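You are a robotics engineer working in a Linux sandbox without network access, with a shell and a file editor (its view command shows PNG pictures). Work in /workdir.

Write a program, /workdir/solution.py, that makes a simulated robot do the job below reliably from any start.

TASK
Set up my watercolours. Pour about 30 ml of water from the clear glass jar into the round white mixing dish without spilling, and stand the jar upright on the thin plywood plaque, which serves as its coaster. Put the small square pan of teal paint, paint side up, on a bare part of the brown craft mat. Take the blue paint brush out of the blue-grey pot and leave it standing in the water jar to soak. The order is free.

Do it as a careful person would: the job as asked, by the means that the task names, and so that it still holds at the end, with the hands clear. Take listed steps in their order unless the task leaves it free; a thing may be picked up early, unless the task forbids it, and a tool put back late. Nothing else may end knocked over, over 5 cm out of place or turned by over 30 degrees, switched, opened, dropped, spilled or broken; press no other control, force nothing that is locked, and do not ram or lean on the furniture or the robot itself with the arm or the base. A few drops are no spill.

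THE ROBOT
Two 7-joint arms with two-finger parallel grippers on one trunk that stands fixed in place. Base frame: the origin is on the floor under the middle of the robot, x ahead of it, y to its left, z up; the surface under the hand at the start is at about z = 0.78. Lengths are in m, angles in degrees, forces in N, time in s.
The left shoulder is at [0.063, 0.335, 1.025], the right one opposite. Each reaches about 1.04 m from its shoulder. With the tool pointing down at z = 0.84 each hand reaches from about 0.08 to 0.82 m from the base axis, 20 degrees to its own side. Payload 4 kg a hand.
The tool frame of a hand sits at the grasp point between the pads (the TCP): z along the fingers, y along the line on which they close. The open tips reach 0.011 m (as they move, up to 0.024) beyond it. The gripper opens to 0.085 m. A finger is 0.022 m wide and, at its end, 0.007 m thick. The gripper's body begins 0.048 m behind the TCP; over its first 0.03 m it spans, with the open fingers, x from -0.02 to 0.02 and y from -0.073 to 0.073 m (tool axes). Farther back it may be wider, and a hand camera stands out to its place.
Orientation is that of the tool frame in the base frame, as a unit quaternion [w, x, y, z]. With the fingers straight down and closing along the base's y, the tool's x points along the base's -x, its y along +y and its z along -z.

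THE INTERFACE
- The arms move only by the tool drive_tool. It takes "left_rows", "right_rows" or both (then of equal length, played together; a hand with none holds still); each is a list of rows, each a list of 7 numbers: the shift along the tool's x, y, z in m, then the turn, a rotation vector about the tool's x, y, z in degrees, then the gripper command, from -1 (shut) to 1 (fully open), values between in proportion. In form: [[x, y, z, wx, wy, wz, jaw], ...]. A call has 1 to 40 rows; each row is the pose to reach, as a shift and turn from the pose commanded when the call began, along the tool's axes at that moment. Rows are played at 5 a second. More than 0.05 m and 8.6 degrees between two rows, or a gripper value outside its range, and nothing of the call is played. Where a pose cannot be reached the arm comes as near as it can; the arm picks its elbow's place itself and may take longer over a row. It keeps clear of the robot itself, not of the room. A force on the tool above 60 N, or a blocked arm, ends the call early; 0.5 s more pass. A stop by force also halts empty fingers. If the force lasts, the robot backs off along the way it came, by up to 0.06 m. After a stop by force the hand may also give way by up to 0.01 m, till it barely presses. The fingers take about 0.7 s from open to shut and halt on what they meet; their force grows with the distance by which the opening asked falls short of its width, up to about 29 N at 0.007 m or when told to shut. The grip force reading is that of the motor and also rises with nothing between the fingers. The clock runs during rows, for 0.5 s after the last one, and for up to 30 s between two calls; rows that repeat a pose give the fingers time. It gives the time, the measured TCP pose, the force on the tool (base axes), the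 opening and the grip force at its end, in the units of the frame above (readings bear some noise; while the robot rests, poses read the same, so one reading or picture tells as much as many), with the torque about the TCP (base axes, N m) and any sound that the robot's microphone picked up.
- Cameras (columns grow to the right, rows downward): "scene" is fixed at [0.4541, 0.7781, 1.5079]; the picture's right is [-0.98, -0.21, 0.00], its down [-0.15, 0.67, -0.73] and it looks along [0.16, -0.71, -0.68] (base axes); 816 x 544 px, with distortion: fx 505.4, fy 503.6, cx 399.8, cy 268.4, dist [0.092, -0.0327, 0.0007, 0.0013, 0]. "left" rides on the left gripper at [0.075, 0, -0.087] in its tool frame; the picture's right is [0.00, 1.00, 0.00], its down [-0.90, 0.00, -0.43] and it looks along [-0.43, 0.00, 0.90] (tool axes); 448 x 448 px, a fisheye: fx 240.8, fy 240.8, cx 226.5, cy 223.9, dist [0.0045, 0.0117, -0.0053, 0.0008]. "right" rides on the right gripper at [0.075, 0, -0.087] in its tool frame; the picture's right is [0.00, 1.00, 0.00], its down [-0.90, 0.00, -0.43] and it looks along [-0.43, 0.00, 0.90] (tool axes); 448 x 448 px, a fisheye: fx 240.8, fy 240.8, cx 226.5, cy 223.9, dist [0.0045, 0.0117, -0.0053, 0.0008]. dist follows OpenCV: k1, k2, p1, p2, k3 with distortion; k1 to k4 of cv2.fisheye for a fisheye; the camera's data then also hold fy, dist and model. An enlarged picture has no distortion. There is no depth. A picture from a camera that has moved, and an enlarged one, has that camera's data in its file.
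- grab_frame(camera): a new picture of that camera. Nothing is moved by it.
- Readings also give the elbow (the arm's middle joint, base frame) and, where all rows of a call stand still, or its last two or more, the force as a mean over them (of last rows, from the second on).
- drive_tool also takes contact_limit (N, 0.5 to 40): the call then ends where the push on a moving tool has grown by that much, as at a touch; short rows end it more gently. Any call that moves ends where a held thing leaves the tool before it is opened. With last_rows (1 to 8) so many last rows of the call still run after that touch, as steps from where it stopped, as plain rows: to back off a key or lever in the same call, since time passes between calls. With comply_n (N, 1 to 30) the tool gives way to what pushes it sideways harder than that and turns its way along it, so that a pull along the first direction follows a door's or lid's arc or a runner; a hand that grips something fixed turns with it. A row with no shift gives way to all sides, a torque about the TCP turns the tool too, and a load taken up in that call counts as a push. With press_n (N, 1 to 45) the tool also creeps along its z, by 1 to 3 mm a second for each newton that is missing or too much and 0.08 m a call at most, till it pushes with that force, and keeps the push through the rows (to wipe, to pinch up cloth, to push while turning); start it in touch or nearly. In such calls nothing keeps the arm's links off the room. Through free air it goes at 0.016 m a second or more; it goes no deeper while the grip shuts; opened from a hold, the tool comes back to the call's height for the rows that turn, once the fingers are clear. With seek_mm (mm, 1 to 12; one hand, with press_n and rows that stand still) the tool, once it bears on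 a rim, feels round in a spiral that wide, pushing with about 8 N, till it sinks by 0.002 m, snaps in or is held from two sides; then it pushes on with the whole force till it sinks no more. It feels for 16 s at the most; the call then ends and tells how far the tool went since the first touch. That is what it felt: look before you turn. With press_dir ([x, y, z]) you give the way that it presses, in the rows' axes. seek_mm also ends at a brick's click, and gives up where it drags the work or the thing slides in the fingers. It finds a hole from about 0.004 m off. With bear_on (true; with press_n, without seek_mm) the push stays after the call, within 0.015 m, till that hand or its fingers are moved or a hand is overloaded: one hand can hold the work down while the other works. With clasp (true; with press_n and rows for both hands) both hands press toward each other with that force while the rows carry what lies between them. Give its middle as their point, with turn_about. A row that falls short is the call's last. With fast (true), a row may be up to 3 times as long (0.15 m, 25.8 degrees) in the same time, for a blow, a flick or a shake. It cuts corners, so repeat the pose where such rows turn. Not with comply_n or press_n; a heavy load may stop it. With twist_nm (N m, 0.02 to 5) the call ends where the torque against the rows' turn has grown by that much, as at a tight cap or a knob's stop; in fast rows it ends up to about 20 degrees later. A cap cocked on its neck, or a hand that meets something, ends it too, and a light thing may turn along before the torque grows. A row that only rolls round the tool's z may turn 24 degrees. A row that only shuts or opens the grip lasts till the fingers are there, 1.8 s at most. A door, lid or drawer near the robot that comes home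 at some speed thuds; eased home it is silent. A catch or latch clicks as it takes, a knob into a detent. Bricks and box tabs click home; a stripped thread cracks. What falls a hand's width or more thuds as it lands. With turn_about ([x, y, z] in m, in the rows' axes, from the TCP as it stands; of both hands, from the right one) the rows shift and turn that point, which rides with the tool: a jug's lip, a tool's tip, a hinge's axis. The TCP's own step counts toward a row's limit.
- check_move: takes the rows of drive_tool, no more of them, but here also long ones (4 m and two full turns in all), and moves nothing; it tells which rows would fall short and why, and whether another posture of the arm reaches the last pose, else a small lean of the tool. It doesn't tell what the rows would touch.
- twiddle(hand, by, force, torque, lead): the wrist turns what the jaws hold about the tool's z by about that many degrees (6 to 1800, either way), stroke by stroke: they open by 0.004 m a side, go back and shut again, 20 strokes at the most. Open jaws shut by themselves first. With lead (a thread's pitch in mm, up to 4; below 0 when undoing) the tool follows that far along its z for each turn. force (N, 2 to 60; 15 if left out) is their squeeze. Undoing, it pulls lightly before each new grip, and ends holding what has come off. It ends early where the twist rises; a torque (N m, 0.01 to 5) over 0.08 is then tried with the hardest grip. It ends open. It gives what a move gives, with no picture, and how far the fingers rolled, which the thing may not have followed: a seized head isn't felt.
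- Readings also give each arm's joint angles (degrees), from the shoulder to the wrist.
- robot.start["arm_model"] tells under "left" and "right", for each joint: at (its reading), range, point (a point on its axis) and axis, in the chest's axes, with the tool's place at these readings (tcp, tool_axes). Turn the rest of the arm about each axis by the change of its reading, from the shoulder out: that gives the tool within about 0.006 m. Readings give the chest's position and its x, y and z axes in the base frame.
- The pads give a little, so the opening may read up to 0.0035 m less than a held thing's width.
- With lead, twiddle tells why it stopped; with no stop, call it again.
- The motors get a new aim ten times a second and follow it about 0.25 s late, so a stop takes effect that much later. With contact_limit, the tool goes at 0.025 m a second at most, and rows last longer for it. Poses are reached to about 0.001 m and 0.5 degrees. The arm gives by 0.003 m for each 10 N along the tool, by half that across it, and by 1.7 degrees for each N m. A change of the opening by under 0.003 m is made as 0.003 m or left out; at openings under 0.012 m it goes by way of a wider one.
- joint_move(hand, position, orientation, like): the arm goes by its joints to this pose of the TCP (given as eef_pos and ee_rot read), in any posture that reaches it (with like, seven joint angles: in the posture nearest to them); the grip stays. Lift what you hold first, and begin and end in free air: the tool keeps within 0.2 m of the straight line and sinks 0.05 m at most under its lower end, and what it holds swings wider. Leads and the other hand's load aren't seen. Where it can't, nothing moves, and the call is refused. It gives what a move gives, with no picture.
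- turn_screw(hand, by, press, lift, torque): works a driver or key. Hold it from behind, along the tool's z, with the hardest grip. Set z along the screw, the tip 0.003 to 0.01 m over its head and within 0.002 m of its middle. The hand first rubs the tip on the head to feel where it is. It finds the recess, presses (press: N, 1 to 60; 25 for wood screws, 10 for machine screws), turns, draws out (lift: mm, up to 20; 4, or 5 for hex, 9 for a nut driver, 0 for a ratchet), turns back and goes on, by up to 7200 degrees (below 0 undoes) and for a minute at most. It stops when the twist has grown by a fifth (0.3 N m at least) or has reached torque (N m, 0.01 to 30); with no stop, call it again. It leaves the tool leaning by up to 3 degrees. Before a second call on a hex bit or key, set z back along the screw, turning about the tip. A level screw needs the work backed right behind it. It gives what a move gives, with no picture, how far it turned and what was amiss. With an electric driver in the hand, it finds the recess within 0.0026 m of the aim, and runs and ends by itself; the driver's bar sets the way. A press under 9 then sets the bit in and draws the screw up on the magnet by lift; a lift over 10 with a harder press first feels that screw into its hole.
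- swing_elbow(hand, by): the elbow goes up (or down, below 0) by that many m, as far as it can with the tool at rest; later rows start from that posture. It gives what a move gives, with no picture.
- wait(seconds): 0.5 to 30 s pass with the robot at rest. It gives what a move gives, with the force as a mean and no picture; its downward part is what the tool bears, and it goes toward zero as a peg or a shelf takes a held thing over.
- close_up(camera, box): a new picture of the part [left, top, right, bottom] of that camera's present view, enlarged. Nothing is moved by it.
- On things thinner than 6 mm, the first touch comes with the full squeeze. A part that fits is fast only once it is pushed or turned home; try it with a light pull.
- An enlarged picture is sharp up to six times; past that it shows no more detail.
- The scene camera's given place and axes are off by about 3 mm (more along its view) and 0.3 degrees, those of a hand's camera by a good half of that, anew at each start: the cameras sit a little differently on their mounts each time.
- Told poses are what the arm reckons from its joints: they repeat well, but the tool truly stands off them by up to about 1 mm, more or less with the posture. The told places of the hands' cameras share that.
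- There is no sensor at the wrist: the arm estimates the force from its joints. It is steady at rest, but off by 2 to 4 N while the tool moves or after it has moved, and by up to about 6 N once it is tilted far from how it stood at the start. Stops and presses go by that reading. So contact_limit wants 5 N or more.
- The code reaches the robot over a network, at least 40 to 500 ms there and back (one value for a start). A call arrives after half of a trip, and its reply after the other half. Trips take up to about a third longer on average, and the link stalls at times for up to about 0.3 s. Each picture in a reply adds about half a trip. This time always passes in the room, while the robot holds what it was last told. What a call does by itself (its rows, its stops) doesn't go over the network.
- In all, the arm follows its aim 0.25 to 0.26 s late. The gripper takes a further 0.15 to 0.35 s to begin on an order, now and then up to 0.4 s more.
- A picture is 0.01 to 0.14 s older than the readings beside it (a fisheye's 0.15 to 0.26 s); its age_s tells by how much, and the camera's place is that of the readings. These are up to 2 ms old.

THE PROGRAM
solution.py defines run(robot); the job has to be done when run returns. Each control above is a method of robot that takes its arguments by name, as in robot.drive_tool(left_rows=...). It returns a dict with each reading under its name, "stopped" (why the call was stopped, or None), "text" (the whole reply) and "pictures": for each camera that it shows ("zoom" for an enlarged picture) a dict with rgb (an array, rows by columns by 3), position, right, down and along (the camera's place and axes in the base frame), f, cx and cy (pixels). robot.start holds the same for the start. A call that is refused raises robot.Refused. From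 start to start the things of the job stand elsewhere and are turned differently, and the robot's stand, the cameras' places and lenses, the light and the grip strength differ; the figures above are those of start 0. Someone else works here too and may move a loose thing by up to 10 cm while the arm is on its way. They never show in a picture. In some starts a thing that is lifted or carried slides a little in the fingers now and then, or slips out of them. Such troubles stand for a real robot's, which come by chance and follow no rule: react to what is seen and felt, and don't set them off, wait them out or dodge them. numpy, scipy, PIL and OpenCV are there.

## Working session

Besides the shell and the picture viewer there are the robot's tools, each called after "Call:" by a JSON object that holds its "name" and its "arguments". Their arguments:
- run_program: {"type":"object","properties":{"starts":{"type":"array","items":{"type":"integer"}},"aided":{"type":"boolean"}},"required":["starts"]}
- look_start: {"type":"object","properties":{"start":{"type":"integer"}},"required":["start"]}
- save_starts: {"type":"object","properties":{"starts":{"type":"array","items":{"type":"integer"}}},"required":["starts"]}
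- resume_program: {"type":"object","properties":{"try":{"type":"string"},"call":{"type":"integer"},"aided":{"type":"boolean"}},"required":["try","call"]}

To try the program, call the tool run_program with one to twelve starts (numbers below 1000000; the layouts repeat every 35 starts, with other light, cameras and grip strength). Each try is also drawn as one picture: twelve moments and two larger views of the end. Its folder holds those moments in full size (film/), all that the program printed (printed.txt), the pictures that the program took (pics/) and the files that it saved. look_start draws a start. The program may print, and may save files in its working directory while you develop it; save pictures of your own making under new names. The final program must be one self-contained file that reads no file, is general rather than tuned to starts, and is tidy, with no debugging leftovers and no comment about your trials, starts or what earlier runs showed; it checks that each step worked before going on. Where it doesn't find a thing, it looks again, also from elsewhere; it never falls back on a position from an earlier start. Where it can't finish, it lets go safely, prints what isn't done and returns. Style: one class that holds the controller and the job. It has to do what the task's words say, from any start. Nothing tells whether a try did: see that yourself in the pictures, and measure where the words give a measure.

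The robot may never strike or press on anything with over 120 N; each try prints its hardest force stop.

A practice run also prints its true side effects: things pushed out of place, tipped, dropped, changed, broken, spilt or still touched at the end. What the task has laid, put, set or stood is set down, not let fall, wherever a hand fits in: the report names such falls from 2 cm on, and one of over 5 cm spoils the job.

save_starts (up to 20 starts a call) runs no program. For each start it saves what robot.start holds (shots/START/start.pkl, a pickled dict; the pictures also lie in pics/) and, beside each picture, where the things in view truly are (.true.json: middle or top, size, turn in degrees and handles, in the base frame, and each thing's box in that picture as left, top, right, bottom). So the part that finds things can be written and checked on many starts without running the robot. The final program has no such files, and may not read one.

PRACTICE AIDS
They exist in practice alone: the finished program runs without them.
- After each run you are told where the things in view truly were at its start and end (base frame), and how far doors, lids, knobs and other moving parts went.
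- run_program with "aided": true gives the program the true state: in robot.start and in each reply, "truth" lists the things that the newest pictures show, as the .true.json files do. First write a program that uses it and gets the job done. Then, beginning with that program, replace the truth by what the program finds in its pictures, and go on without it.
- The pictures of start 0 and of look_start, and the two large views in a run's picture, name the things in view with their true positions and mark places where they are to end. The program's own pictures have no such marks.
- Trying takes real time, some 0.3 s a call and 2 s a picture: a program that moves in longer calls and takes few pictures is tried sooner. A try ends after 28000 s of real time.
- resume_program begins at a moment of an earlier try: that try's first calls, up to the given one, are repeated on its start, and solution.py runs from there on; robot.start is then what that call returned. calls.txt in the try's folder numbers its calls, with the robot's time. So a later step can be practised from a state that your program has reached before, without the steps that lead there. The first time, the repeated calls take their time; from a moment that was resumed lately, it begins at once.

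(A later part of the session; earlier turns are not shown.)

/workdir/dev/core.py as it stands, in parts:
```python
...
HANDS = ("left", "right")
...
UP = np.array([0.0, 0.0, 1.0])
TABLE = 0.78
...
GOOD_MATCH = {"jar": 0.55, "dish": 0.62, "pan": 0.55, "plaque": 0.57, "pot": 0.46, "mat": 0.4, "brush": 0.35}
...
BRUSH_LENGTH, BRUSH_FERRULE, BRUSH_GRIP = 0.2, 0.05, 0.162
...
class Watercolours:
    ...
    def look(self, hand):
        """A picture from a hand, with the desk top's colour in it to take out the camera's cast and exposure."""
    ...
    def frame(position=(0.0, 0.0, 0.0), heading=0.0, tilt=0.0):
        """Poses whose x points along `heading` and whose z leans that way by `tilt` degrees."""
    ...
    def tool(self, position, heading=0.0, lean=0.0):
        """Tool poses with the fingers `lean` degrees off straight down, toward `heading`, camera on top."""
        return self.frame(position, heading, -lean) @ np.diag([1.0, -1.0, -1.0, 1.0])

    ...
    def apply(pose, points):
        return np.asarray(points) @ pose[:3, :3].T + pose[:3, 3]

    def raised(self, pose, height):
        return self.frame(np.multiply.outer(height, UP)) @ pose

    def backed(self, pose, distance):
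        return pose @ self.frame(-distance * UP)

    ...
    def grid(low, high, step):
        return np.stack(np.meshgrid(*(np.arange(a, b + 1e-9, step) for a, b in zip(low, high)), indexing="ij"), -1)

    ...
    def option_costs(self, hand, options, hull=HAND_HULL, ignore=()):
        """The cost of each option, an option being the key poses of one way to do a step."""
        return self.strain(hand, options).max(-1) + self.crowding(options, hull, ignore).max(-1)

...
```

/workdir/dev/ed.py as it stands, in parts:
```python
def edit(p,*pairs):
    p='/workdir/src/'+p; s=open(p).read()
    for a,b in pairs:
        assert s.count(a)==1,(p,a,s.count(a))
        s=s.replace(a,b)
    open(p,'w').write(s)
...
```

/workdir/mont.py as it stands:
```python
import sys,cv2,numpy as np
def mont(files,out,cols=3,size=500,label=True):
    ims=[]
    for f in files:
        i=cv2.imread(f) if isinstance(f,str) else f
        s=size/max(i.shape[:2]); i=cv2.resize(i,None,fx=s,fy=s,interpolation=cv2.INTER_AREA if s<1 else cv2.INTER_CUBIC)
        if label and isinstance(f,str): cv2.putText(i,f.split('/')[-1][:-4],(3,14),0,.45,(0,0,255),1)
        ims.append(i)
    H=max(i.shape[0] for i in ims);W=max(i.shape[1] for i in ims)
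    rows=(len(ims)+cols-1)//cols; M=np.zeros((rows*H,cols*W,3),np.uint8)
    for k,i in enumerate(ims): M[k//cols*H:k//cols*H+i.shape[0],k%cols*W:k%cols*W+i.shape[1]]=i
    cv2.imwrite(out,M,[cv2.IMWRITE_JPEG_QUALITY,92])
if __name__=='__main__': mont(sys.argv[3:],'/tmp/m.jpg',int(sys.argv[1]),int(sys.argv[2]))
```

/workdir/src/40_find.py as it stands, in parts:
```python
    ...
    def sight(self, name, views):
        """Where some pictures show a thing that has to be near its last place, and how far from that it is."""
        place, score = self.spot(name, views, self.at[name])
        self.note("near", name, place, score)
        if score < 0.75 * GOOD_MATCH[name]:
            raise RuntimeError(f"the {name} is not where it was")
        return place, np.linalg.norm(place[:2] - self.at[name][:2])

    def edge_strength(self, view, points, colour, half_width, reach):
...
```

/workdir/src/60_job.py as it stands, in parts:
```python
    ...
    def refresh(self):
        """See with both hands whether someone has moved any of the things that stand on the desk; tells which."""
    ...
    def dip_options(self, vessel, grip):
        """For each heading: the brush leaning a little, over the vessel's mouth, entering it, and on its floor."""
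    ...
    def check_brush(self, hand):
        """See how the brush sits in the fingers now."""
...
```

```bash
cd /workdir; cat src/60_job.py
```

```text
    # ---- taking and leaving things ----

    def holding(self):
        hand, name, _ = self.held
        return HOLDING[name][0] < self.width(hand) < HOLDING[name][1]

    def check_hold(self):
        if not self.holding():
            raise RuntimeError(f"the {self.held[1]} is not in the fingers")

    def take(self, hand, name, grasp, pose):
        """Go the last bit to a grasp and shut the fingers on the thing that is at the pose."""
        self.glide(hand, grasp, step=0.005, contact_limit=12)
        self.held = hand, name, np.linalg.inv(grasp) @ pose
        if name in ("brush", self.brush_in):
            self.brush = self.brush_in = None
        self.grip(hand, -1.0)
        self.check_hold()

    def release(self, hand):
        """Open the fingers and draw them straight back."""
        self.grip(hand, CLEAR_JAW[self.held[1]])
        self.held = None
        self.glide(hand, self.backed(self.pose(hand), 0.075), step=0.02)
        self.jaw[hand] = 1.0

    def refresh(self):
        """See with both hands whether someone has moved any of the things that stand on the desk; tells which."""
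        views, moved = [self.look(hand) for hand in HANDS], []
        for name in sorted(SIZE.keys() & self.at.keys() - {self.held[1]}):
            place, score = max((self.spot(name, [view], self.at[name]) for view in views), key=lambda found: found[1])
            self.note("refresh", name, place, score)
            shift = place[:2] - self.at[name][:2]
            if score > GOOD_MATCH[name] + 0.1 and np.linalg.norm(shift) > 0.012:
                self.at[name] = place
                moved.append(name)
                if name == self.brush_in:
                    self.brush[:2, 3] += shift
        return moved

    def stretches(self, line):
        """The jar's way, cut short near the plaque, which it would push along if it slid down unseen."""
        line = np.array(self.paced(line, 0.004, 1.0))
        places = (line @ self.held[2])[:, :2, 3]
        close = np.linalg.norm(places - self.at["plaque"][:2], axis=1) < SIZE["jar"][0] + SIZE["plaque"][0] + 0.004
        run = np.cumsum(np.linalg.norm(np.diff(places, axis=0), axis=1) * close[1:])
        return np.split(line, np.flatnonzero(np.diff(np.ceil(run / 0.035))) + 2)

    def carry(self, hand, options, onward=0.0, ignore=()):
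        """Carry what the hand holds, as low as it can go, to the best of some options; tells which."""
        _, name, pose = self.held
        hull = self.hull(pose, HULL[name])
        costs = self.option_costs(hand, options, hull, [name, *ignore]) + self.crowding(options[:, 0], hull, [name]) + onward
        best, (up, across, down) = self.choose(hand, options, costs, hull, [name], (0.0, 0.012, 0.03, 0.06))
        *stretches, last = self.stretches(np.concatenate([up, across])) if name == "jar" else [across]
        if not self.near(up[0], self.pose(hand), 0.002, 1.0):
            self.glide(hand, up, step=0.015)
        for stretch in stretches:
            self.glide(hand, stretch, step=0.022, turn=5.0)
            if self.check_jar(hand, upright=False)[0]:
                self.check_jar(hand)
                if (self.pose(hand) @ self.held[2])[2, 3] < TABLE + 0.009:
                    raise RuntimeError("the jar has slid down in the fingers")
        self.glide(hand, last, down, step=0.022, turn=5.0)
        self.check_hold()
        return best

    def set_aside(self, hand):
        """Stand the held jar or pan on the nearest free part of the desk."""
        _, name, pose = self.held
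        now = self.pose(hand) @ pose
        spots = now[:2, 3] + self.grid((-0.12, -0.12), (0.12, 0.12), 0.02).reshape(-1, 2)
        spots = spots[spots[:, 0] > self.desk_edge + 0.06]
        stands = self.frame(self.on_table(spots), self.heading_of(now)) @ np.linalg.inv(pose)
        costs = 10 * np.linalg.norm(spots - now[:2, 3], axis=1)
        for other in SIZE.keys() & self.at.keys() - {name}:
            costs += 200 * np.maximum(SIZE[other][0] + 0.07 - np.linalg.norm(spots - self.at[other][:2], axis=1), 0)
        options = np.stack([self.raised(stands, 0.018), stands, self.backed(stands, 0.075)], 1)
        self.lower(hand, stands[self.carry(hand, options, costs)])

    def let_go(self):
        """After a mishap, put down what is still held and free the hand."""
        if self.held is None:
            return
        hand, name, pose = self.held
        try:
            if self.holding() and name == "brush":
                self.dip_brush(hand, "pot")
            elif self.holding():
                self.set_aside(hand)
        except (RuntimeError, self.robot.Refused):
            now = self.pose(hand)
            lowest = np.min(self.apply(now @ pose, HULL[name][:, :3])[:, 2] - HULL[name][:, 3])
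            self.play(hand, self.paced([now, self.raised(now, TABLE - lowest)], 0.004, 5.0), contact_limit=7)
        self.at[name] = self.pose(hand)[:3, 3] if name == "brush" else self.at[name]
        self.release(hand)

    # ---- the paint pan ----

    def pan_grasps(self):
        headings = (self.at["pan"][2] + np.arange(0, 360, 90) + 180) % 360 - 180
        grasps = self.tool(self.on_table(self.at["pan"], PAN_GRIP_HEIGHT), headings)
        return np.stack([self.raised(grasps, 0.11), grasps], 1)

    def pan_places(self):
        """Poses that put the pan on bare mat, and a cost that favours much bare mat around it."""
        spots = self.grid(DESK_LOW, DESK_HIGH, 0.008).reshape(-1, 2)
        room = self.read_chart(self.bare_mat, spots)
        if room.max() < 0.034:
            raise RuntimeError("no bare part of the mat is large enough")
        roomy = room > min(room.max() - 0.006, 0.05)
        spots, room = np.repeat(spots[roomy], 4, 0), np.repeat(room[roomy], 4)
        headings = self.at["mat"][2] + 90.0 * np.arange(len(spots))
        places = self.tool(self.on_table(spots, PAN_GRIP_HEIGHT), headings)
        return np.stack([self.raised(places, 0.018), places], 1), 150 * (room.max() - room)

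    def place_pan(self):
        places, cramped = self.pan_places()
        hand = self.best_hand(lambda hand: self.option_costs(hand, self.pan_grasps(), ignore=["pan"]).min()
                              + self.option_costs(hand, places, ignore=["pan"]).min())
        self.make_room(hand)
        for _ in range(4):
            grasps = self.pan_grasps()
            best, legs = self.choose(hand, grasps, self.option_costs(hand, grasps, ignore=["pan"]))
            self.glide(hand, *legs)
            if self.locate("pan", hand) > 0.015:
                continue
            grasp = min(self.pan_grasps()[:, 1], key=lambda pose: np.abs(pose - grasps[best, 1]).sum())
            self.glide(hand, self.raised(grasp, 0.04))
            if self.locate("pan", hand) < 0.008:
                break
        else:
            raise RuntimeError("the pan doesn't stay in one place")
        self.take(hand, "pan", grasp, grasp @ np.linalg.inv(self.tool(PAN_GRIP_HEIGHT * UP)))
        self.glide(hand, self.raised(grasp, 0.018), step=0.01)
        self.refresh()
        place = places[self.carry(hand, places, cramped), 1]
        self.lower(hand, place)
        self.pan_goal = place[:2, 3]
        self.release(hand)

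    # ---- the jar ----

    def jar_grip(self):
        """The tool's pose in the jar's frame, as it is meant to be."""
        return self.backed(self.tool(JAR_GRIP_HEIGHT * UP, 0.0, JAR_LEAN), 0.002)

    def jar_grasps(self, place):
        """For each heading: where the hand looks at a jar standing at a place, and where it grips it."""
        grasps = self.frame(self.on_table(place), HEADINGS) @ self.jar_grip()
        return np.stack([self.raised(self.backed(grasps, 0.1), 0.025), grasps], 1)

    def pouring(self, heading, tilt):
        """The jar's pose at a tilt: it tips over its heel beside the dish till the lip is over the dish's middle."""
        t, radius = np.radians(tilt), SIZE["jar"][0]
        lip_ahead = RIM_HEIGHT * np.sin(t) - (radius - RIM_RADIUS) * np.cos(t)
        heel = np.minimum(-SIZE["dish"][0] - 0.017, LIP_BEYOND - lip_ahead)
        foot = np.stack([heel - radius * np.cos(t), 0 * t, HEEL_HEIGHT + radius * np.sin(t)], -1)
        return self.frame(self.on_table(self.at["dish"]), heading) @ self.frame(foot, 0.0, tilt)

    def pour_options(self, grip):
        return self.pouring(HEADINGS[:, None], np.array([0.0, 25.0, 50.0, 76.0])) @ grip

    @staticmethod
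    def tilt_that_keeps(content):
        """The tilt at which that many ml stay in the jar."""
        tilts = np.arange(25.0, 90.0, 0.25)
        t = np.radians(tilts)[:, None]
        height = np.arange(FLOOR, RIM_HEIGHT, 0.0005) + 0.00025
        radius = np.interp(height, [SHOULDER, RIM_HEIGHT], [BORE, MOUTH])
        dry = np.clip((MOUTH - ((RIM_HEIGHT - height) * np.cos(t) + HEAD) / np.sin(t)) / radius, -1, 1)
        kept = (radius ** 2 * (np.arccos(dry) - dry * np.sqrt(1 - dry ** 2))).sum(1) * 0.0005 * 1e6
        return np.interp(content, kept[::-1], tilts[::-1])

    def take_jar(self, hand, onward):
        """Find the jar from close by, grip it and lift it a little; gives its content."""
        for _ in range(4):
            grasps = self.jar_grasps(self.at["jar"])
            best, legs = self.choose(hand, grasps, self.option_costs(hand, grasps, ignore=["jar"]) + onward)
            self.glide(hand, *legs)
            self.at["jar"], moved = self.sight("jar", [self.look(hand)])
            if moved < 0.02:
                break
        else:
            raise RuntimeError("the jar doesn't stay in one place")
        jar, _ = self.gauge_jar(hand, self.frame(self.on_table(self.at["jar"]), HEADINGS[best]), standing=True)
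        self.glide(hand, self.backed(self.jar_grasps(jar[:2, 3])[best, 1], 0.06), step=0.015)
        jar, _ = self.gauge_jar(hand, self.frame(self.on_table(jar[:2, 3]), HEADINGS[best]), standing=True)
        grasp = self.jar_grasps(jar[:2, 3])[best, 1]
        jar = grasp @ np.linalg.inv(self.jar_grip())
        self.take(hand, "jar", grasp, jar)
        self.call("wait", seconds=CALM_TIME)
        seen, content = self.gauge_jar(hand, jar)
        self.jar_bias = np.linalg.inv(jar) @ seen
        self.glide(hand, self.raised(grasp, 0.018), step=0.006)
        return content

    def check_jar(self, hand, upright=True):
        """Follow the jar if it has slid in the fingers since it was gripped; tells whether it has, and its content."""
        if upright:
            self.call("wait", seconds=CALM_TIME)
        self.check_hold()
        expected = self.pose(hand) @ self.held[2]
        jar, content = self.gauge_jar(hand, expected @ self.jar_bias, upright=upright)
        jar = jar @ np.linalg.inv(self.jar_bias)
        rims = [self.backed(pose, -RIM_HEIGHT) for pose in (expected, jar)]
        self.note("ready", np.linalg.inv(rims[0]) @ rims[1])
        slid = not self.near(*rims, *((0.002, 1.5) if upright else (0.003, 2.5)))
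        if slid and upright:
            self.held = hand, "jar", np.linalg.inv(self.pose(hand)) @ jar
        return slid, content

    def tip_jar(self, hand, heading, start, end):
        self.glide(hand, self.pouring(heading, np.linspace(start, end, 16)) @ np.linalg.inv(self.held[2]), step=0.012, turn=3.0)

    def ready_to_pour(self, hand):
        """With the jar tilted short of pouring: whether it still sits as it did, over the dish."""
        slid, _ = self.check_jar(hand, upright=False)
        place, score = self.spot("dish", [self.look(hand)], self.at["dish"], 0.012)
        self.note("near", "dish", place, score)
        return not slid and score > 0.75 * GOOD_MATCH["dish"]

    def pour(self, hand, onward):
        """Pour, read the level in the upright jar, and pour again while too little has gone into the dish."""
        for _ in range(7):
            self.refresh()
            heading = HEADINGS[self.carry(hand, self.pour_options(np.linalg.inv(self.held[2])), onward, ["dish"])]
            self.check_jar(hand)
            if not self.near(np.linalg.inv(self.held[2]), self.jar_grip(), 0.013, 14.0):
                raise RuntimeError("the jar has slid too far in the fingers to pour from")
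            if self.locate("dish", hand) > 0.015:
                continue
            self.note("prepour", hand, heading, self.first_ml)
            tilts = self.tilt_that_keeps(self.first_ml - WANTED_ML) + self.more_tilt + POUR_TILTS
            self.tip_jar(hand, heading, 0.0, tilts[0])
            try:
                if not self.ready_to_pour(hand):
                    continue
                self.poured = WANTED_ML
                self.play(hand, list(self.pouring(heading, tilts) @ np.linalg.inv(self.held[2])))
            finally:
                if self.holding():
                    self.tip_jar(hand, heading, self.tilt_of(self.pose(hand) @ self.held[2]), 0.0)
                _, content = self.check_jar(hand)
            self.poured = self.first_ml - content
            self.note("poured", hand, self.poured)
            if self.poured > ENOUGH_ML:
                return
            self.more_tilt += (WANTED_ML - self.poured - 4.5) / 5.7
        raise RuntimeError("the pouring doesn't come off")

    def stand_options(self):
        """For each heading: the jar just above the plaque, standing on it, and the hand drawn back from it."""
        stands = self.frame(self.on_table(self.at["plaque"], PLAQUE_TOP), HEADINGS) @ np.linalg.inv(self.held[2])
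        return np.stack([self.raised(stands, 0.016), stands, self.backed(stands, 0.075)], 1)

    def stand_jar(self, hand):
        self.refresh()
        for _ in range(4):
            best = self.carry(hand, self.stand_options(), ignore=["plaque"])
            if "plaque" not in self.refresh():
                break
        else:
            raise RuntimeError("the plaque doesn't stay in one place")
        self.check_jar(hand)
        self.lower(hand, self.stand_options()[best, 1])
        self.release(hand)

    def handle_jar(self):
        """Pour if that is still to do, then stand the jar on the plaque."""
        def onward(hand):
            """For each heading of the grasp and of the pour, the least cost of what follows them."""
            swing = np.abs(HEADINGS[:, None] - HEADINGS) / 110
            stand = self.option_costs(hand, self.jar_grasps(self.at["plaque"]), ignore=["jar", "plaque"])
            pour = self.option_costs(hand, self.pour_options(self.jar_grip()), ignore=["jar", "dish"])
            after_pour = (swing + np.minimum(stand, 8 + stand / 100)).min(1)
            return (swing + (pour + after_pour if self.poured <= ENOUGH_ML else stand)).min(1), after_pour

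        hand = self.best_hand(lambda hand: np.min(
            self.option_costs(hand, self.jar_grasps(self.at["jar"]), ignore=["jar"]) + onward(hand)[0]))
        after_grasp, after_pour = onward(hand)
        self.make_room(hand)
        content = self.take_jar(hand, after_grasp - after_grasp.min())
        if self.first_ml is None:
            self.first_ml = content
        self.poured = self.first_ml - content
        if self.poured <= ENOUGH_ML:
            self.pour(hand, after_pour - after_pour.min())
        self.stand_jar(hand)

    # ---- the brush ----

    def brush_grasps(self):
        """Ways to take the brush by its handle: where the hand looks at it, grips it and has it lifted clear."""
        if self.brush_in:
            rolls, angles = self.grid((-180, -45), (170, -25), 10.0).reshape(-1, 2).T
            grasps = self.brush @ self.tool(BRUSH_GRIP * UP, rolls, angles)
        else:
            point, axis = self.apply(self.brush, BRUSH_GRIP * UP), self.brush[:3, 2]
            point[2] = max(point[2] + 0.012, TABLE + 0.0255)
            grasps = self.tool(point, np.degrees(np.arctan2(axis[1], axis[0]))[None])
        return np.stack([self.backed(grasps, 0.1), grasps, self.raised(grasps, 0.122)], 1)

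    def dip_options(self, vessel, grip):
        """For each heading: the brush leaning a little, over the vessel's mouth, entering it, and on its floor."""
        aside, floor, tilt = BRUSH_REST[vessel]
        turned = self.frame(heading=-self.heading_of(grip)) @ grip
        towards = self.frame(self.on_table(self.at[vessel]), np.arange(-180, 180, 10.0))
        tips = (-0.006, 0.0, 0.13), (-0.006, 0.0, 0.095), (-0.65 * aside, 0.0, floor + 0.004)
        return np.concatenate([towards[:, None] @ self.frame(tips, 0.0, tilt - 9) @ self.frame(heading=roll) @ turned
                               for roll in np.arange(0, 360, 45.0)])

    def check_brush(self, hand):
        """See how the brush sits in the fingers now."""
        self.check_hold()
        brush = self.pose(hand) @ self.held[2]
        views = [self.zoom(each, self.apply(brush, 0.1 * UP), 0.11) for each in (hand, OTHER[hand])]
        brush, score = self.fit_brush(views, brush, (0.004, 0.001, 0.004, 1.0, 5.0, 1.0), self.pose(hand))
        self.note("brush", "hand", brush, score)
        if score > GOOD_MATCH["brush"]:
            self.held = hand, "brush", np.linalg.inv(self.pose(hand)) @ brush

    def dip_brush(self, hand, vessel):
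        """Stand the held brush in a vessel, bristles down."""
        for _ in range(4):
            best = self.carry(hand, self.dip_options(vessel, np.linalg.inv(self.held[2])), ignore=[vessel])
            place, moved = self.sight(vessel, [self.look(each) for each in HANDS])
            self.check_brush(hand)
            if moved < 0.009:
                break
            self.at[vessel] = place
        else:
            raise RuntimeError(f"the {vessel} doesn't stay in one place")
        over, entering, down = self.dip_options(vessel, np.linalg.inv(self.held[2]))[best]
        self.glide(hand, over, step=0.015)
        stopped = self.play(hand, self.paced([over, entering, down], 0.005, 5.0), contact_limit=9)
        self.check_hold()
        if stopped and self.pose(hand)[2, 3] > down[2, 3] + 0.018:
            self.glide(hand, over, step=0.015)
            raise RuntimeError(f"the brush met something on its way into the {vessel}")

    def soak_brush(self):
        def costs(hand):
            grasps = self.brush_grasps()
            dips = [self.option_costs(hand, self.dip_options("jar", grip), ignore=["jar", "brush"]).min()
                    for grip in np.linalg.inv(self.brush) @ grasps[:1, 1]]
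            return self.option_costs(hand, grasps, ignore=["brush"]) + dips[0]

        hand = self.best_hand(lambda hand: costs(hand).min())
        self.make_room(hand)
        self.jaw[hand] = CLEAR_JAW["brush"]
        for _ in range(4):
            grasps = self.brush_grasps()
            best, legs = self.choose(hand, grasps, costs(hand))
            self.glide(hand, *legs)
            name = self.brush_in or "brush"
            self.at[name], _ = self.sight(name, [self.look(each) for each in HANDS])
            middle = self.on_table(self.at[name], 0.14 if self.brush_in else 0.0)
            views = [self.zoom(each, middle, 0.11) for each in (hand, OTHER[hand])]
            self.brush, score = self.sight_brush(views, self.brush_in)
            if score < GOOD_MATCH["brush"]:
                raise RuntimeError("the brush is not where it was")
            look, grasp, lifted = min(self.brush_grasps(), key=lambda option: np.abs(option - grasps[best]).sum())
            if self.near(grasp, grasps[best, 1], 0.015, 12.0):
                break
        else:
            raise RuntimeError("the brush doesn't stay in one place")
        self.glide(hand, self.backed(grasp, 0.06), step=0.02)
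        self.take(hand, "brush", grasp, self.brush)
        self.glide(hand, lifted, step=0.012)
        self.check_brush(hand)
        self.dip_brush(hand, "jar")
        self.release(hand)

    # ---- the job ----

    def open_steps(self):
        """What the last survey leaves to do: each step's wording, the things that it needs and its method."""
        def there(name, goal, distance):
            return name in self.seen and goal is not None and np.linalg.norm(self.at[name][:2] - goal[:2]) < distance

        steps = []
        if not there("pan", self.pan_goal, 0.018):
            steps.append(("the paint pan is not on the mat", {"pan", "mat"}, self.place_pan))
        if self.poured <= ENOUGH_ML:
            steps.append(("the water is not poured", {"jar", "dish", "plaque"}, self.handle_jar))
        elif not there("jar", self.at.get("plaque"), 0.012):
            steps.append(("the jar is not on its coaster", {"jar", "dish", "plaque"}, self.handle_jar))
        if "brush" not in self.seen or self.brush_in != "jar":
            steps.append(("the brush is not in the jar", {"brush", "jar"}, self.soak_brush))
        return steps

    def run(self):
        tries = collections.Counter()
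        for _ in range(18):
            try:
                self.let_go()
                self.survey()
                due = [step for _, needs, step in self.open_steps() if needs <= self.seen and tries[step] < 6]
                if not due:
                    break
                tries[due[0]] += 1
                self.note("step", due[0].__name__)
                due[0]()
                self.unable = dict.fromkeys(HANDS, 0)
            except (RuntimeError, self.robot.Refused) as trouble:
                print(f"Trouble: {trouble}.")
                self.note("TROUBLE", str(trouble))
        left = [wording for wording, _, _ in self.open_steps()]
        print(f"Not done: {'; '.join(left)}." if left else f"Done; {self.poured:.0f} ml went into the dish.")


def run(robot):
    Watercolours(robot).run()
```

```bash
cd /workdir; cat build.py; ls dev; cat dev/spy.py 2>/dev/null | head -120; cat dev/res.py; cat lg.sh; ls runs/022_start80 runs/022_start80/pics | head -80
```

```text
import glob,sys,re
src=''.join(open(f).read() for f in sorted(glob.glob('/workdir/src/*.py')))
open('/workdir/dev/core.py','w').write(src)
mode=sys.argv[1] if len(sys.argv)>1 else ''
if mode=='final':
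    src=src.replace('''
    def note(self, *a):
        pass
''','')
    src=re.sub(r'(?m)^ *self\.note\(.*\n','',src)
    src=re.sub(r'(?<!\n)\n(    # ---- )',r'\n\n\1',src)
    assert 'note(' not in src
    open('/workdir/solution.py','w').write(src)
elif mode: open('/workdir/solution.py','w').write(src+'\n'+open(f'/workdir/dev/{mode}.py').read())
__pycache__
base.py
brush1.py
core.py
drop1.py
ed.py
full.py
jarset.py
off.py
pour1.py
pour2.py
queue.json
res.py
res.txt
sets.py
spy.py
vis.py
import pickle,time
np.set_printoptions(precision=4,suppress=True,linewidth=200)
NAMES={'jar':'water jar','dish':'mixing dish','pan':'paint pan','plaque':'plywood plaque','pot':'brush pot','mat':'craft mat','brush':'paint brush'}
class Spy(Watercolours):
    def __init__(s,robot):
        s.T={}; s.n=0; s.log=open('log.txt','w'); s.t0=time.time(); super().__init__(robot); s.truth(robot.start); s.sc=robot.start.get('pictures',{}).get('scene')
    def p(s,*a): print(f"[{s.n} t={s.state['t']:.0f} r={time.time()-s.t0:.0f}]",*a,file=s.log,flush=True)
    def truth(s,r):
        for t in r.get('truth',[]):
            if 'centre' in t or t['name']=='craft mat': s.T[t['name']]=t
    def call(s,control,**kw):
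        r=super().call(control,**kw); s.n+=1; s.truth(r)
        if r.get('stopped'): s.p('STOP',control,r['stopped'])
        for k in r:
            if 'sound' in k or 'heard' in k: s.p('SOUND',k,r[k])
        for c,v in r.get('pictures',{}).items():
            pickle.dump(dict(view=v,desk={h:w['desk'] for h,w in s.views.items()},brush=s.brush,truth=s.T,at=s.at,held=s.held,cam=kw.get('camera'),state={k:v for k,v in s.state.items() if k not in('pictures','truth','arm_model','text')}),open(f'v{s.n:03d}_{kw.get("camera")}_{c}.pkl','wb'))
        return r
    def can_reach(s,hand,poses):
        reply=s.robot.check_move(**s.rows(hand,poses)); s.n+=1
        ok="fall short" not in reply["text"]
        if not ok: s.p('  cm',reply['text'][:230])
        return ok
    def glide(s,hand,*a,**k):
        try: super().glide(hand,*a,**k)
        finally: s.p('  at',hand,s.pose(hand)[:3,3],round(s.heading_of(s.pose(hand))),s.state[hand+'_joint angles'],'F',s.state[hand+'_force'],s.width(hand))
    def lower(s,hand,goal):
        super().lower(hand,goal); s.p('  lowered',round((s.pose(hand)[2,3]-goal[2,3])*1000,1),'F',s.state[hand+'_force'])
    def scene(s,P,rad):
        c=s.sc; u,v=s.project(c,P); h=rad/np.linalg.norm(P-c['position'])*c['f']
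        return s.call('close_up',camera='scene',box=[max(u-h,0),max(v-h,0),min(u+h,816),min(v+h,544)])['pictures']['zoom']
    def note(s,kind,*a):
        if kind in('survey','locate','refresh','near'):
            T=s.T.get(NAMES[a[0]]); e=np.round((a[1][:2]-T.get('centre',T.get('top'))[:2])*1000,1) if T else a[1]
            s.p(kind,a[0],e,*np.round(a[2:],2))
        elif kind=='brush':
            T=s.T.get('paint brush'); c=s.apply(a[1],[0,0,.1])
            s.p(kind,a[0],np.round((c-T['centre'])*1000,1) if T else c,'tilt',round(s.tilt_of(a[1]),1),T and T['tilt'],'hd',round(np.degrees(np.arctan2(a[1][1,2],a[1][0,2]))),round(a[2],2))
        elif kind=='ready': s.p(kind,(a[0][:3,3]*1000).round(1),Rotation.from_matrix(a[0][:3,:3]).as_rotvec(degrees=True).round(1))
        elif kind=='gauge':
            T=s.T.get('water jar'); c=s.apply(a[1],[0,0,.0475])
            s.p(kind,a[0],np.round((c-T['centre'])*1000,1) if T else c,'tilt',round(np.degrees(np.arccos(a[1][2,2])),1),T and T['tilt'],'ml',round(a[2],1),a[3].round(2))
        else: s.p(kind,*[np.round(x,3) if isinstance(x,(float,np.floating,np.ndarray)) else x for x in a])
    def save(s,**extra):
        pickle.dump(({k:v for k,v in s.__dict__.items() if k not in('robot','log','state','t0')},extra),open(f'ck{s.n:03d}.pkl','wb')); s.p('CHECKPOINT',s.n)
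    def load(s,path):
        d,extra=pickle.load(open('/workdir/runs/'+path,'rb')); s.__dict__.update(d); return extra
exec(open('/workdir/dev/spy.py').read())
class Dev(Spy):
    def note(s,kind,*a):
        super().note(kind,*a)
        if kind=='step' or kind=='prepour': s.save(a=a)
def run(robot):
    s=Dev(robot); s.load(open('/workdir/dev/res.txt').read().strip()); s.run(); s.p('end',s.poured,[w for w,_,_ in s.open_steps()])
for d in "$@"; do echo "== $d"; grep -v "  at \|survey\|refresh\|CHECKPOINT" $d/log.txt | sed 's/stopped in row/row/; s/the force on the tool changed by.*/touch/; s/ r=[0-9]*//' | cut -c1-170; tail -4 $d/printed.txt | cut -c1-200; done
runs/022_start80:
calls.txt
ck127.pkl
ck170.pkl
ck181.pkl
ck192.pkl
ck202.pkl
ck213.pkl
film
film.png
log.txt
pics
printed.txt
solution.py
v120_left_left.pkl
v121_right_right.pkl
v122_left_zoom.pkl
v123_right_zoom.pkl
v124_left_zoom.pkl
v125_right_zoom.pkl
v126_left_zoom.pkl
v127_right_zoom.pkl
v131_left_left.pkl
v132_right_right.pkl
v133_right_zoom.pkl
v134_left_zoom.pkl
v139_right_zoom.pkl
v140_left_zoom.pkl
v144_left_left.pkl
v145_right_right.pkl
v149_left_left.pkl
v150_right_right.pkl
v151_right_zoom.pkl
v152_left_zoom.pkl
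v155_left_left.pkl
v156_right_right.pkl
v163_left_left.pkl
v164_right_right.pkl
v165_left_zoom.pkl
v166_right_zoom.pkl
v167_left_zoom.pkl
v168_right_zoom.pkl
v169_left_zoom.pkl
v170_right_zoom.pkl
v174_left_left.pkl
v175_right_right.pkl
v176_left_zoom.pkl
v177_right_zoom.pkl
v178_left_zoom.pkl
v179_right_zoom.pkl
v180_left_zoom.pkl
v181_right_zoom.pkl
v185_left_left.pkl
v186_right_right.pkl
v187_left_zoom.pkl
v188_right_zoom.pkl
v189_left_zoom.pkl
v190_right_zoom.pkl
v191_left_zoom.pkl
v192_right_zoom.pkl
v195_left_left.pkl
v196_right_right.pkl
v197_left_zoom.pkl
v198_right_zoom.pkl
v199_left_zoom.pkl
v200_right_zoom.pkl
v201_left_zoom.pkl
v202_right_zoom.pkl
v206_left_left.pkl
v207_right_right.pkl
v208_left_zoom.pkl
v209_right_zoom.pkl
v210_left_zoom.pkl
v211_right_zoom.pkl
v212_left_zoom.pkl
v213_right_zoom.pkl
v216_left_left.pkl
v217_right_right.pkl
v218_left_zoom.pkl
v219_right_zoom.pkl
```

```bash
cd /workdir; cat vw.py; python3 vw.py 3 448 runs/022_start80/v144* runs/022_start80/v145* runs/022_start80/v149* runs/022_start80/v150* runs/022_start80/v155* runs/022_start80/v156*; cat runs/022_start80/printed.txt; sed -n 1,45p runs/022_start80/calls.txt | tail -5 | cut -c1-200
```

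```text
import sys,pickle,cv2,numpy as np
from mont import mont
ims=[]
for f in sys.argv[3:]:
    d=pickle.load(open(f,'rb')); i=np.ascontiguousarray(d['view']['rgb'][...,::-1])
    s=int(sys.argv[2])/max(i.shape[:2]); i=cv2.resize(i,None,fx=s,fy=s,interpolation=cv2.INTER_CUBIC if s>1 else cv2.INTER_AREA)
    cv2.putText(i,f.split('/')[-2][:3]+' '+f.split('/')[-1][:-4],(3,14),0,.45,(0,0,255),1); ims.append(i)
mont(ims,'/tmp/m.jpg',int(sys.argv[1]),int(sys.argv[2]))
Trouble: the jar is not where it was.
Trouble: no clear way for the right hand.
Trouble: no clear way for the right hand.
Trouble: no clear way for the left hand.
Trouble: no clear way for the right hand.
Trouble: no clear way for the left hand.
Not done: the brush is not in the jar.
41 88.8 s close_up
42 91.0 s drive_tool
43 91.1 s close_up
44 95.3 s drive_tool
45 97.0 s drive_tool
```

View /tmp/m.jpg

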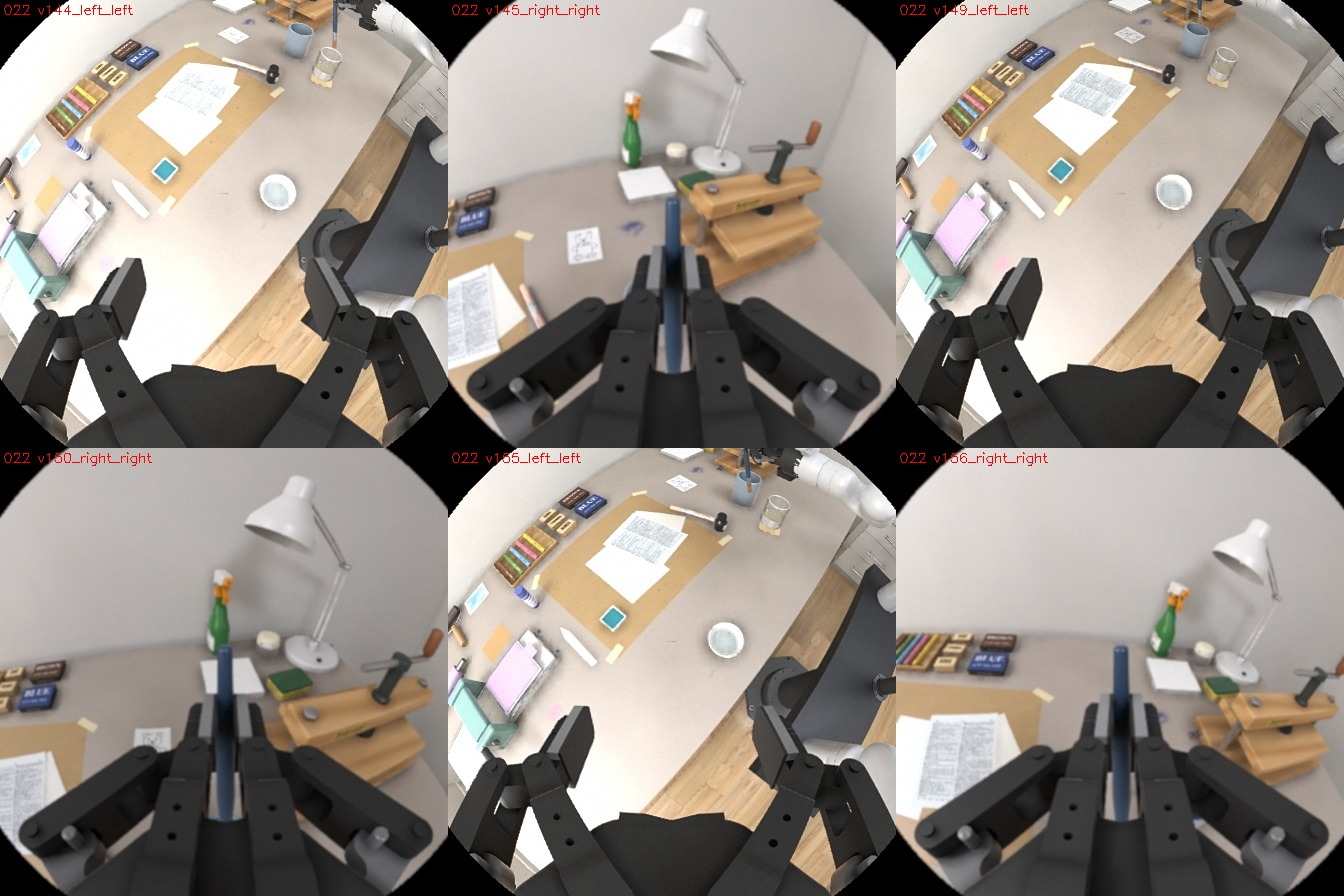

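```bash
cd /workdir; cat dev/ed.py; cat > /tmp/p.py <<'EOF'
from ed import *
edit('src/40_find.py',
('''        if score < 0.75 * GOOD_MATCH[name]:
            raise RuntimeError(f"the {name} is not where it was")
        return place, np.linalg.norm(place[:2] - self.at[name][:2])
''','''        moved = np.linalg.norm(place[:2] - self.at[name][:2])
        if score < GOOD_MATCH[name] * (0.75 if moved < 0.02 else 1.0):
            raise RuntimeError(f"the {name} is not where it was")
        return place, moved
'''))
edit('src/60_job.py',
('''            rolls, angles = self.grid((-180, -45), (170, -25), 10.0).reshape(-1, 2).T
            grasps = self.brush @ self.tool(BRUSH_GRIP * UP, rolls, angles)
        else:
            point, axis = self.apply(self.brush, BRUSH_GRIP * UP), self.brush[:3, 2]
            point[2] = max(point[2] + 0.012, TABLE + 0.0255)
            grasps = self.tool(point, np.degrees(np.arctan2(axis[1], axis[0]))[None])
        return np.stack([self.backed(grasps, 0.1), grasps, self.raised(grasps, 0.122)], 1)
''','''            rolls, angles = self.grid((-180, -45), (170, -25), 10.0).reshape(-1, 2).T
            grasps = self.brush @ self.tool(BRUSH_GRIP * UP, rolls, angles)
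        else:
            point, axis = self.apply(self.brush, BRUSH_GRIP * UP), self.brush[:3, 2]
            point[2] = max(point[2] + 0.012, TABLE + 0.0265)
            headings = np.degrees(np.arctan2(axis[1], axis[0])) + np.array([0, 0, 0, 180, 180])
            grasps = self.tool(point, headings, np.array([-15, 0, 15, 25, 40])) @ self.frame()
        return np.stack([self.backed(grasps, 0.1), grasps, self.raised(grasps, 0.122 if self.brush_in else 0.06)], 1)
'''.replace(' @ self.frame()','')),
('''            place, moved = self.sight(vessel, [self.look(each) for each in HANDS])
            self.check_brush(hand)
            if moved < 0.009:
                break
            self.at[vessel] = place
''','''            self.check_brush(hand)
            if not self.vessel_moved(vessel):
                break
'''),
('''    def dip_brush(self, hand, vessel):
''','''    def vessel_moved(self, vessel):
        """Whether the vessel under the brush has been moved; where the fingers hide it, only a clear sighting counts."""
        if self.held[2][0, 3] < 0:
            return vessel in self.refresh()
        place, moved = self.sight(vessel, [self.look(hand) for hand in HANDS])
        if moved > 0.009:
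            self.at[vessel] = place
        return moved > 0.009

    def dip_brush(self, hand, vessel):
'''),
('''            dips = [self.option_costs(hand, self.dip_options("jar", grip), ignore=["jar", "brush"]).min()
                    for grip in np.linalg.inv(self.brush) @ grasps[:1, 1]]
            return self.option_costs(hand, grasps, ignore=["brush"]) + dips[0]
''','''            dips = [self.option_costs(hand, self.dip_options("jar", grip), ignore=["jar", "brush"]).min()
                    for grip in np.linalg.inv(self.brush) @ grasps[:1 if self.brush_in else None, 1]]
            return self.option_costs(hand, grasps, ignore=["brush"]) + dips
'''))
EOF
./py /tmp/p.py; grep -h "near jar\|near pot" runs/020*/log.txt | cut -c1-80; cat dev/drop1.py; cat runs/022_start80/calls.txt | wc -l
```

```text
def edit(p,*pairs):
    p='/workdir/src/'+p; s=open(p).read()
    for a,b in pairs:
        assert s.count(a)==1,(p,a,s.count(a))
        s=s.replace(a,b)
    open(p,'w').write(s)
def swap(p,start,end,new):
    p='/workdir/src/'+p; s=open(p).read(); a=s.index(start); b=s.index(end,a+1)
    open(p,'w').write(s[:a]+new+s[b:])
[65 t=133 r=149] near jar [-0.5  0.5] 1.0
[98 t=201 r=252] near jar [-0.8 -1.8] 1.0
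[147 t=303 r=414] near jar [ 0.2 -0.8] 1.0
[182 t=369 r=489] near jar [0.5 0.5] 1.0
[216 t=432 r=556] near pot [-2.1  0.9] 0.86
[228 t=451 r=576] near jar [0.2 0.2] 0.95
[39 t=83 r=99] near jar [-1.6 -1.6] 1.0
[105 t=194 r=302] near pot [0.5 1.5] 0.86
[117 t=211 r=326] near jar [0.2 0.2] 0.91
[39 t=89 r=103] near jar [-0.6  0.4] 1.0
[113 t=229 r=358] near pot [-1.5  1.5] 0.8
[125 t=247 r=381] near jar [-0.8  0.2] 0.93
[39 t=92 r=100] near jar [ 2.4 -0.6] 1.0
[87 t=193 r=272] near pot [0.5 1.5] 0.84
[99 t=214 r=298] near jar [ 3.2 -0.8] 0.92
[38 t=94 r=105] near jar [-1.6  2.4] 1.0
[86 t=202 r=287] near pot [-1.5  1.5] 0.84
[98 t=224 r=313] near jar [-0.8 -0.8] 0.95
[39 t=86 r=99] near jar [2.4 0.4] 1.0
[88 t=183 r=264] near pot [-3.5 -2.5] 0.81
[100 t=203 r=287] near jar [-2.8 -1.8] 0.91
[40 t=88 r=98] near jar [0.4 1.4] 1.0
[90 t=188 r=276] near pot [0.5 1.5] 0.87
[102 t=206 r=297] near jar [ 0.7 -0.3] 0.94
[39 t=88 r=97] near jar [-1.6 -1.6] 1.0
[87 t=182 r=269] near pot [-3.5  1.5] 0.82
[99 t=202 r=294] near jar [-0.8  1.2] 0.91
exec(open('/workdir/dev/spy.py').read())
class Dev(Spy):
    dropped=False
    def carry(s,hand,options,*a,**k):
        if s.held[1]=='brush' and not s.dropped:
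            s.dropped=True
            p=s.pose(hand).copy(); p[:3,3]+=[-0.16,-0.10,0]
            s.glide(hand,p); s.jaw[hand]=-0.4; s.play(hand,[s.pose(hand)]*5); s.jaw[hand]=-1; s.play(hand,[s.pose(hand)]*3)
            s.check_hold()
        return super().carry(hand,options,*a,**k)
    def note(s,kind,*a):
        super().note(kind,*a)
        if kind=='step' or kind=='prepour': s.save(a=a)
def run(robot):
    s=Dev(robot); s.load('020_start80/ck085.pkl'); s.run(); s.p('end',s.poured,[w for w,_,_ in s.open_steps()])
223Traceback (most recent call last):
  File "/tmp/p.py", line 2, in <module>
    edit('src/40_find.py',
    ~~~~^^^^^^^^^^^^^^^^^^
    ('''        if score < 0.75 * GOOD_MATCH[name]:
    ^^^^^^^^^^^^^^^^^^^^^^^^^^^^^^^^^^^^^^^^^^^^^^^
    ...<5 lines>...
            return place, moved
            ^^^^^^^^^^^^^^^^^^^
    '''))
    ^^^^^
  File "/workdir/dev/ed.py", line 2, in edit
    p='/workdir/src/'+p; s=open(p).read()
                           ~~~~^^^
FileNotFoundError: [Errno 2] No such file or directory: '/workdir/src/src/40_find.py'
```

```bash
cd /workdir; sed -i "s#'src/#'#" /tmp/p.py; ./py /tmp/p.py; echo 021_start80/ck119.pkl > dev/res.txt; python3 build.py res; python3 -c "import ast;ast.parse(open('solution.py').read())"
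```

```text
(no output)
```

Call:
{"name": "resume_program", "arguments": {"try": "021_start80", "call": 119, "aided": true}}

```text
start 80: the program ran to its end; ended at 295 s after 41 calls; force stops 0; side effects: none; picture: runs/023_start80/film.png
truly, at the start (base frame, m): water jar middle [0.436, -0.169, 0.827], turned 6.0 degrees; mixing dish middle [0.441, 0.265, 0.793], turned -79.0 degrees; front plaque face top [0.564, -0.178, 0.784], turned -65.0 degrees; paint pan middle [0.447, 0.41, 0.787], turned 158.0 degrees; craft mat top [0.8, 0.23, 0.78], turned -90.0 degrees; paint brush middle [0.693, -0.234, 0.88], turned -90.0 degrees; water jar top [0.436, -0.169, 0.786], turned 6.0 degrees; plywood plaque middle [0.564, -0.178, 0.782], turned -68.0 degrees; ink bottle cap middle [0.668, -0.029, 0.829], turned -140.0 degrees; brush pot middle [0.693, -0.208, 0.832], turned -90.0 degrees; ink bottle middle [0.668, -0.029, 0.806], turned -140.0 degrees; white journal card middle [0.781, 0.259, 0.781], its own corners [[0.682, 0.333, 0.781], [0.676, 0.194, 0.781], [0.879, 0.185, 0.781], [0.885, 0.324, 0.781]], 100% lying open; dictionary page middle [0.807, 0.152, 0.781], its own corners [[0.697, 0.215, 0.781], [0.718, 0.061, 0.783], [0.917, 0.09, 0.783], [0.897, 0.242, 0.781]], 100% lying open; marker middle [0.763, -0.021, 0.787], turned -73.0 degrees; cream card panel middle [0.821, 0.09, 0.781], its own corners [[0.724, 0.102, 0.781], [0.775, 0.003, 0.781], [0.919, 0.077, 0.781], [0.868, 0.176, 0.781]], 100% lying open
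truly, at the end (base frame, m): water jar middle [0.566, -0.177, 0.831], turned 26.0 degrees; mixing dish middle [0.441, 0.265, 0.793], turned -79.0 degrees; front plaque face top [0.564, -0.178, 0.784], turned -65.0 degrees; paint pan middle [0.688, 0.395, 0.788], turned 180.0 degrees; craft mat top [0.8, 0.23, 0.78], turned -90.0 degrees; paint brush middle [0.587, -0.187, 0.878], turned -21.0 degrees; water jar top [0.566, -0.177, 0.79], turned 26.0 degrees; plywood plaque middle [0.564, -0.178, 0.782], turned -68.0 degrees; brush pot middle [0.693, -0.208, 0.832], turned -90.0 degrees; ink bottle cap middle [0.668, -0.029, 0.829], turned -140.0 degrees
truly, parts that move: press platen slides from 0 (shut) to 41 (open) mm: 0 at the start, 0 to 0 on the way, 0 at the end; screw handle turns from 0 (shut) to 360 (open) degrees: 0 at the start, 0 to 0 on the way, 0 at the end
Done; 26 ml went into the dish.
```

```bash
cd /workdir; cat runs/023_start80/log.txt | cut -c1-200
```

```text
[121 t=229 r=2] survey dish [1.5 4.5] 0.84
[121 t=229 r=2] survey jar [5.1 2.1] 0.93
[121 t=229 r=3] survey mat [3.4 3.4] 0.52
[121 t=229 r=3] survey pan [2. 3.] 0.87
[121 t=229 r=3] survey plaque [1.8 1.8] 0.65
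[121 t=229 r=3] survey pot [2.1 1.1] 0.81
[123 t=229 r=6] brush pot [157.4 225.6  93.5] tilt 27.1 90 hd 178 0.09
[125 t=229 r=10] brush jar [ 35.7 255.1  91.8] tilt 31.1 90 hd -170 0.09
[127 t=229 r=14] brush None [ 0.3  0.1 -0.9] tilt 90.1 90 hd -102 1.0
[127 t=229 r=14] step soak_brush
[127 t=229 r=14] CHECKPOINT 127
[129 t=240 r=19] choose right 0 1.854 0.0 True
[130 t=246 r=24]   at right [ 0.4936 -0.519   0.9026] -102 [-27.1, 33.5, 8.8, 90.2, -20.7, 64.0, -57.2] F [-1.6, 0.1, 0.9] 0.0556
[132 t=246 r=27] near brush [ -3.1 -25.1] 0.88
[134 t=246 r=30] brush None [ 1.2 -0.7 -0.1] tilt 90.9 90 hd -103 0.98
[135 t=250 r=32]   at right [ 0.4961 -0.5096  0.8642] -103 [-26.8, 36.4, 8.1, 93.5, -22.5, 58.1, -55.9] F [-1.7, 1.8, 0.2] 0.0556
[136 t=253 r=35]   at right [ 0.5    -0.4954  0.8062] -103 [-26.0, 41.5, 6.6, 97.0, -25.1, 49.5, -53.8] F [-2.6, -0.6, 1.2] 0.0556
[138 t=258 r=40]   at right [ 0.4991 -0.4954  0.8668] -103 [-24.9, 35.6, 8.4, 94.4, -22.9, 57.5, -57.1] F [-1.7, 0.4, 1.0] 0.0101
[140 t=258 r=42] brush hand [ 1.6 -2.9  0.7] tilt 90.3 90 hd -102 0.61
[141 t=258 r=43] choose right 15 3.125 0.004 True
[142 t=261 r=45]   at right [ 0.4988 -0.4956  0.8867] -103 [-24.6, 33.9, 8.9, 93.2, -22.3, 60.4, -58.2] F [-1.3, 0.7, 0.8] 0.0101
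[143 t=267 r=52]   at right [ 0.6013 -0.1944  1.0649] -30 [44.5, 19.2, 9.3, 104.2, 64.4, 48.4, -106.7] F [-1.1, 2.7, -1.9] 0.0101
[145 t=267 r=54] brush hand [0.6 1.6 0. ] tilt 22.6 22 hd -30 0.78
[147 t=267 r=57] refresh dish [2.2 3.1] 0.96
[147 t=267 r=57] refresh jar [ 2.3 -6.7] 0.93
[147 t=267 r=57] refresh pan [2. 1.] 0.92
[147 t=267 r=57] refresh plaque [-0.2  3.8] 0.48
[147 t=267 r=57] refresh pot [-0.1  2.9] 0.66
[148 t=270 r=60]   at right [ 0.6009 -0.1946  1.0686] -30 [44.9, 19.2, 9.4, 103.8, 64.4, 49.4, -106.9] F [-1.4, 2.9, -1.6] 0.0101
[151 t=280 r=70]   at right [ 0.5347 -0.162   0.9987] -30 [54.5, 23.0, 8.5, 114.7, 70.8, 51.7, -127.4] F [0.4, 2.5, -1.0] 0.0553
[156 t=292 r=81] survey dish [2.2 5.1] 0.83
[156 t=292 r=81] survey jar [4.3 1.3] 0.86
[156 t=292 r=81] survey mat [ 4. -2.] 0.52
[156 t=292 r=81] survey pan [2. 1.] 0.85
[156 t=292 r=82] survey plaque [1.8 1.8] 0.61
[156 t=292 r=82] survey pot [1.9 0.9] 0.79
[158 t=292 r=84] brush pot [ 81.9 -17.8  -0.9] tilt 26.2 31 hd 176 0.46
[160 t=292 r=87] brush jar [ 0.8  0.  -0.8] tilt 31.5 31 hd -30 0.96
[160 t=292 r=87] end 26.366536670021773 []
```

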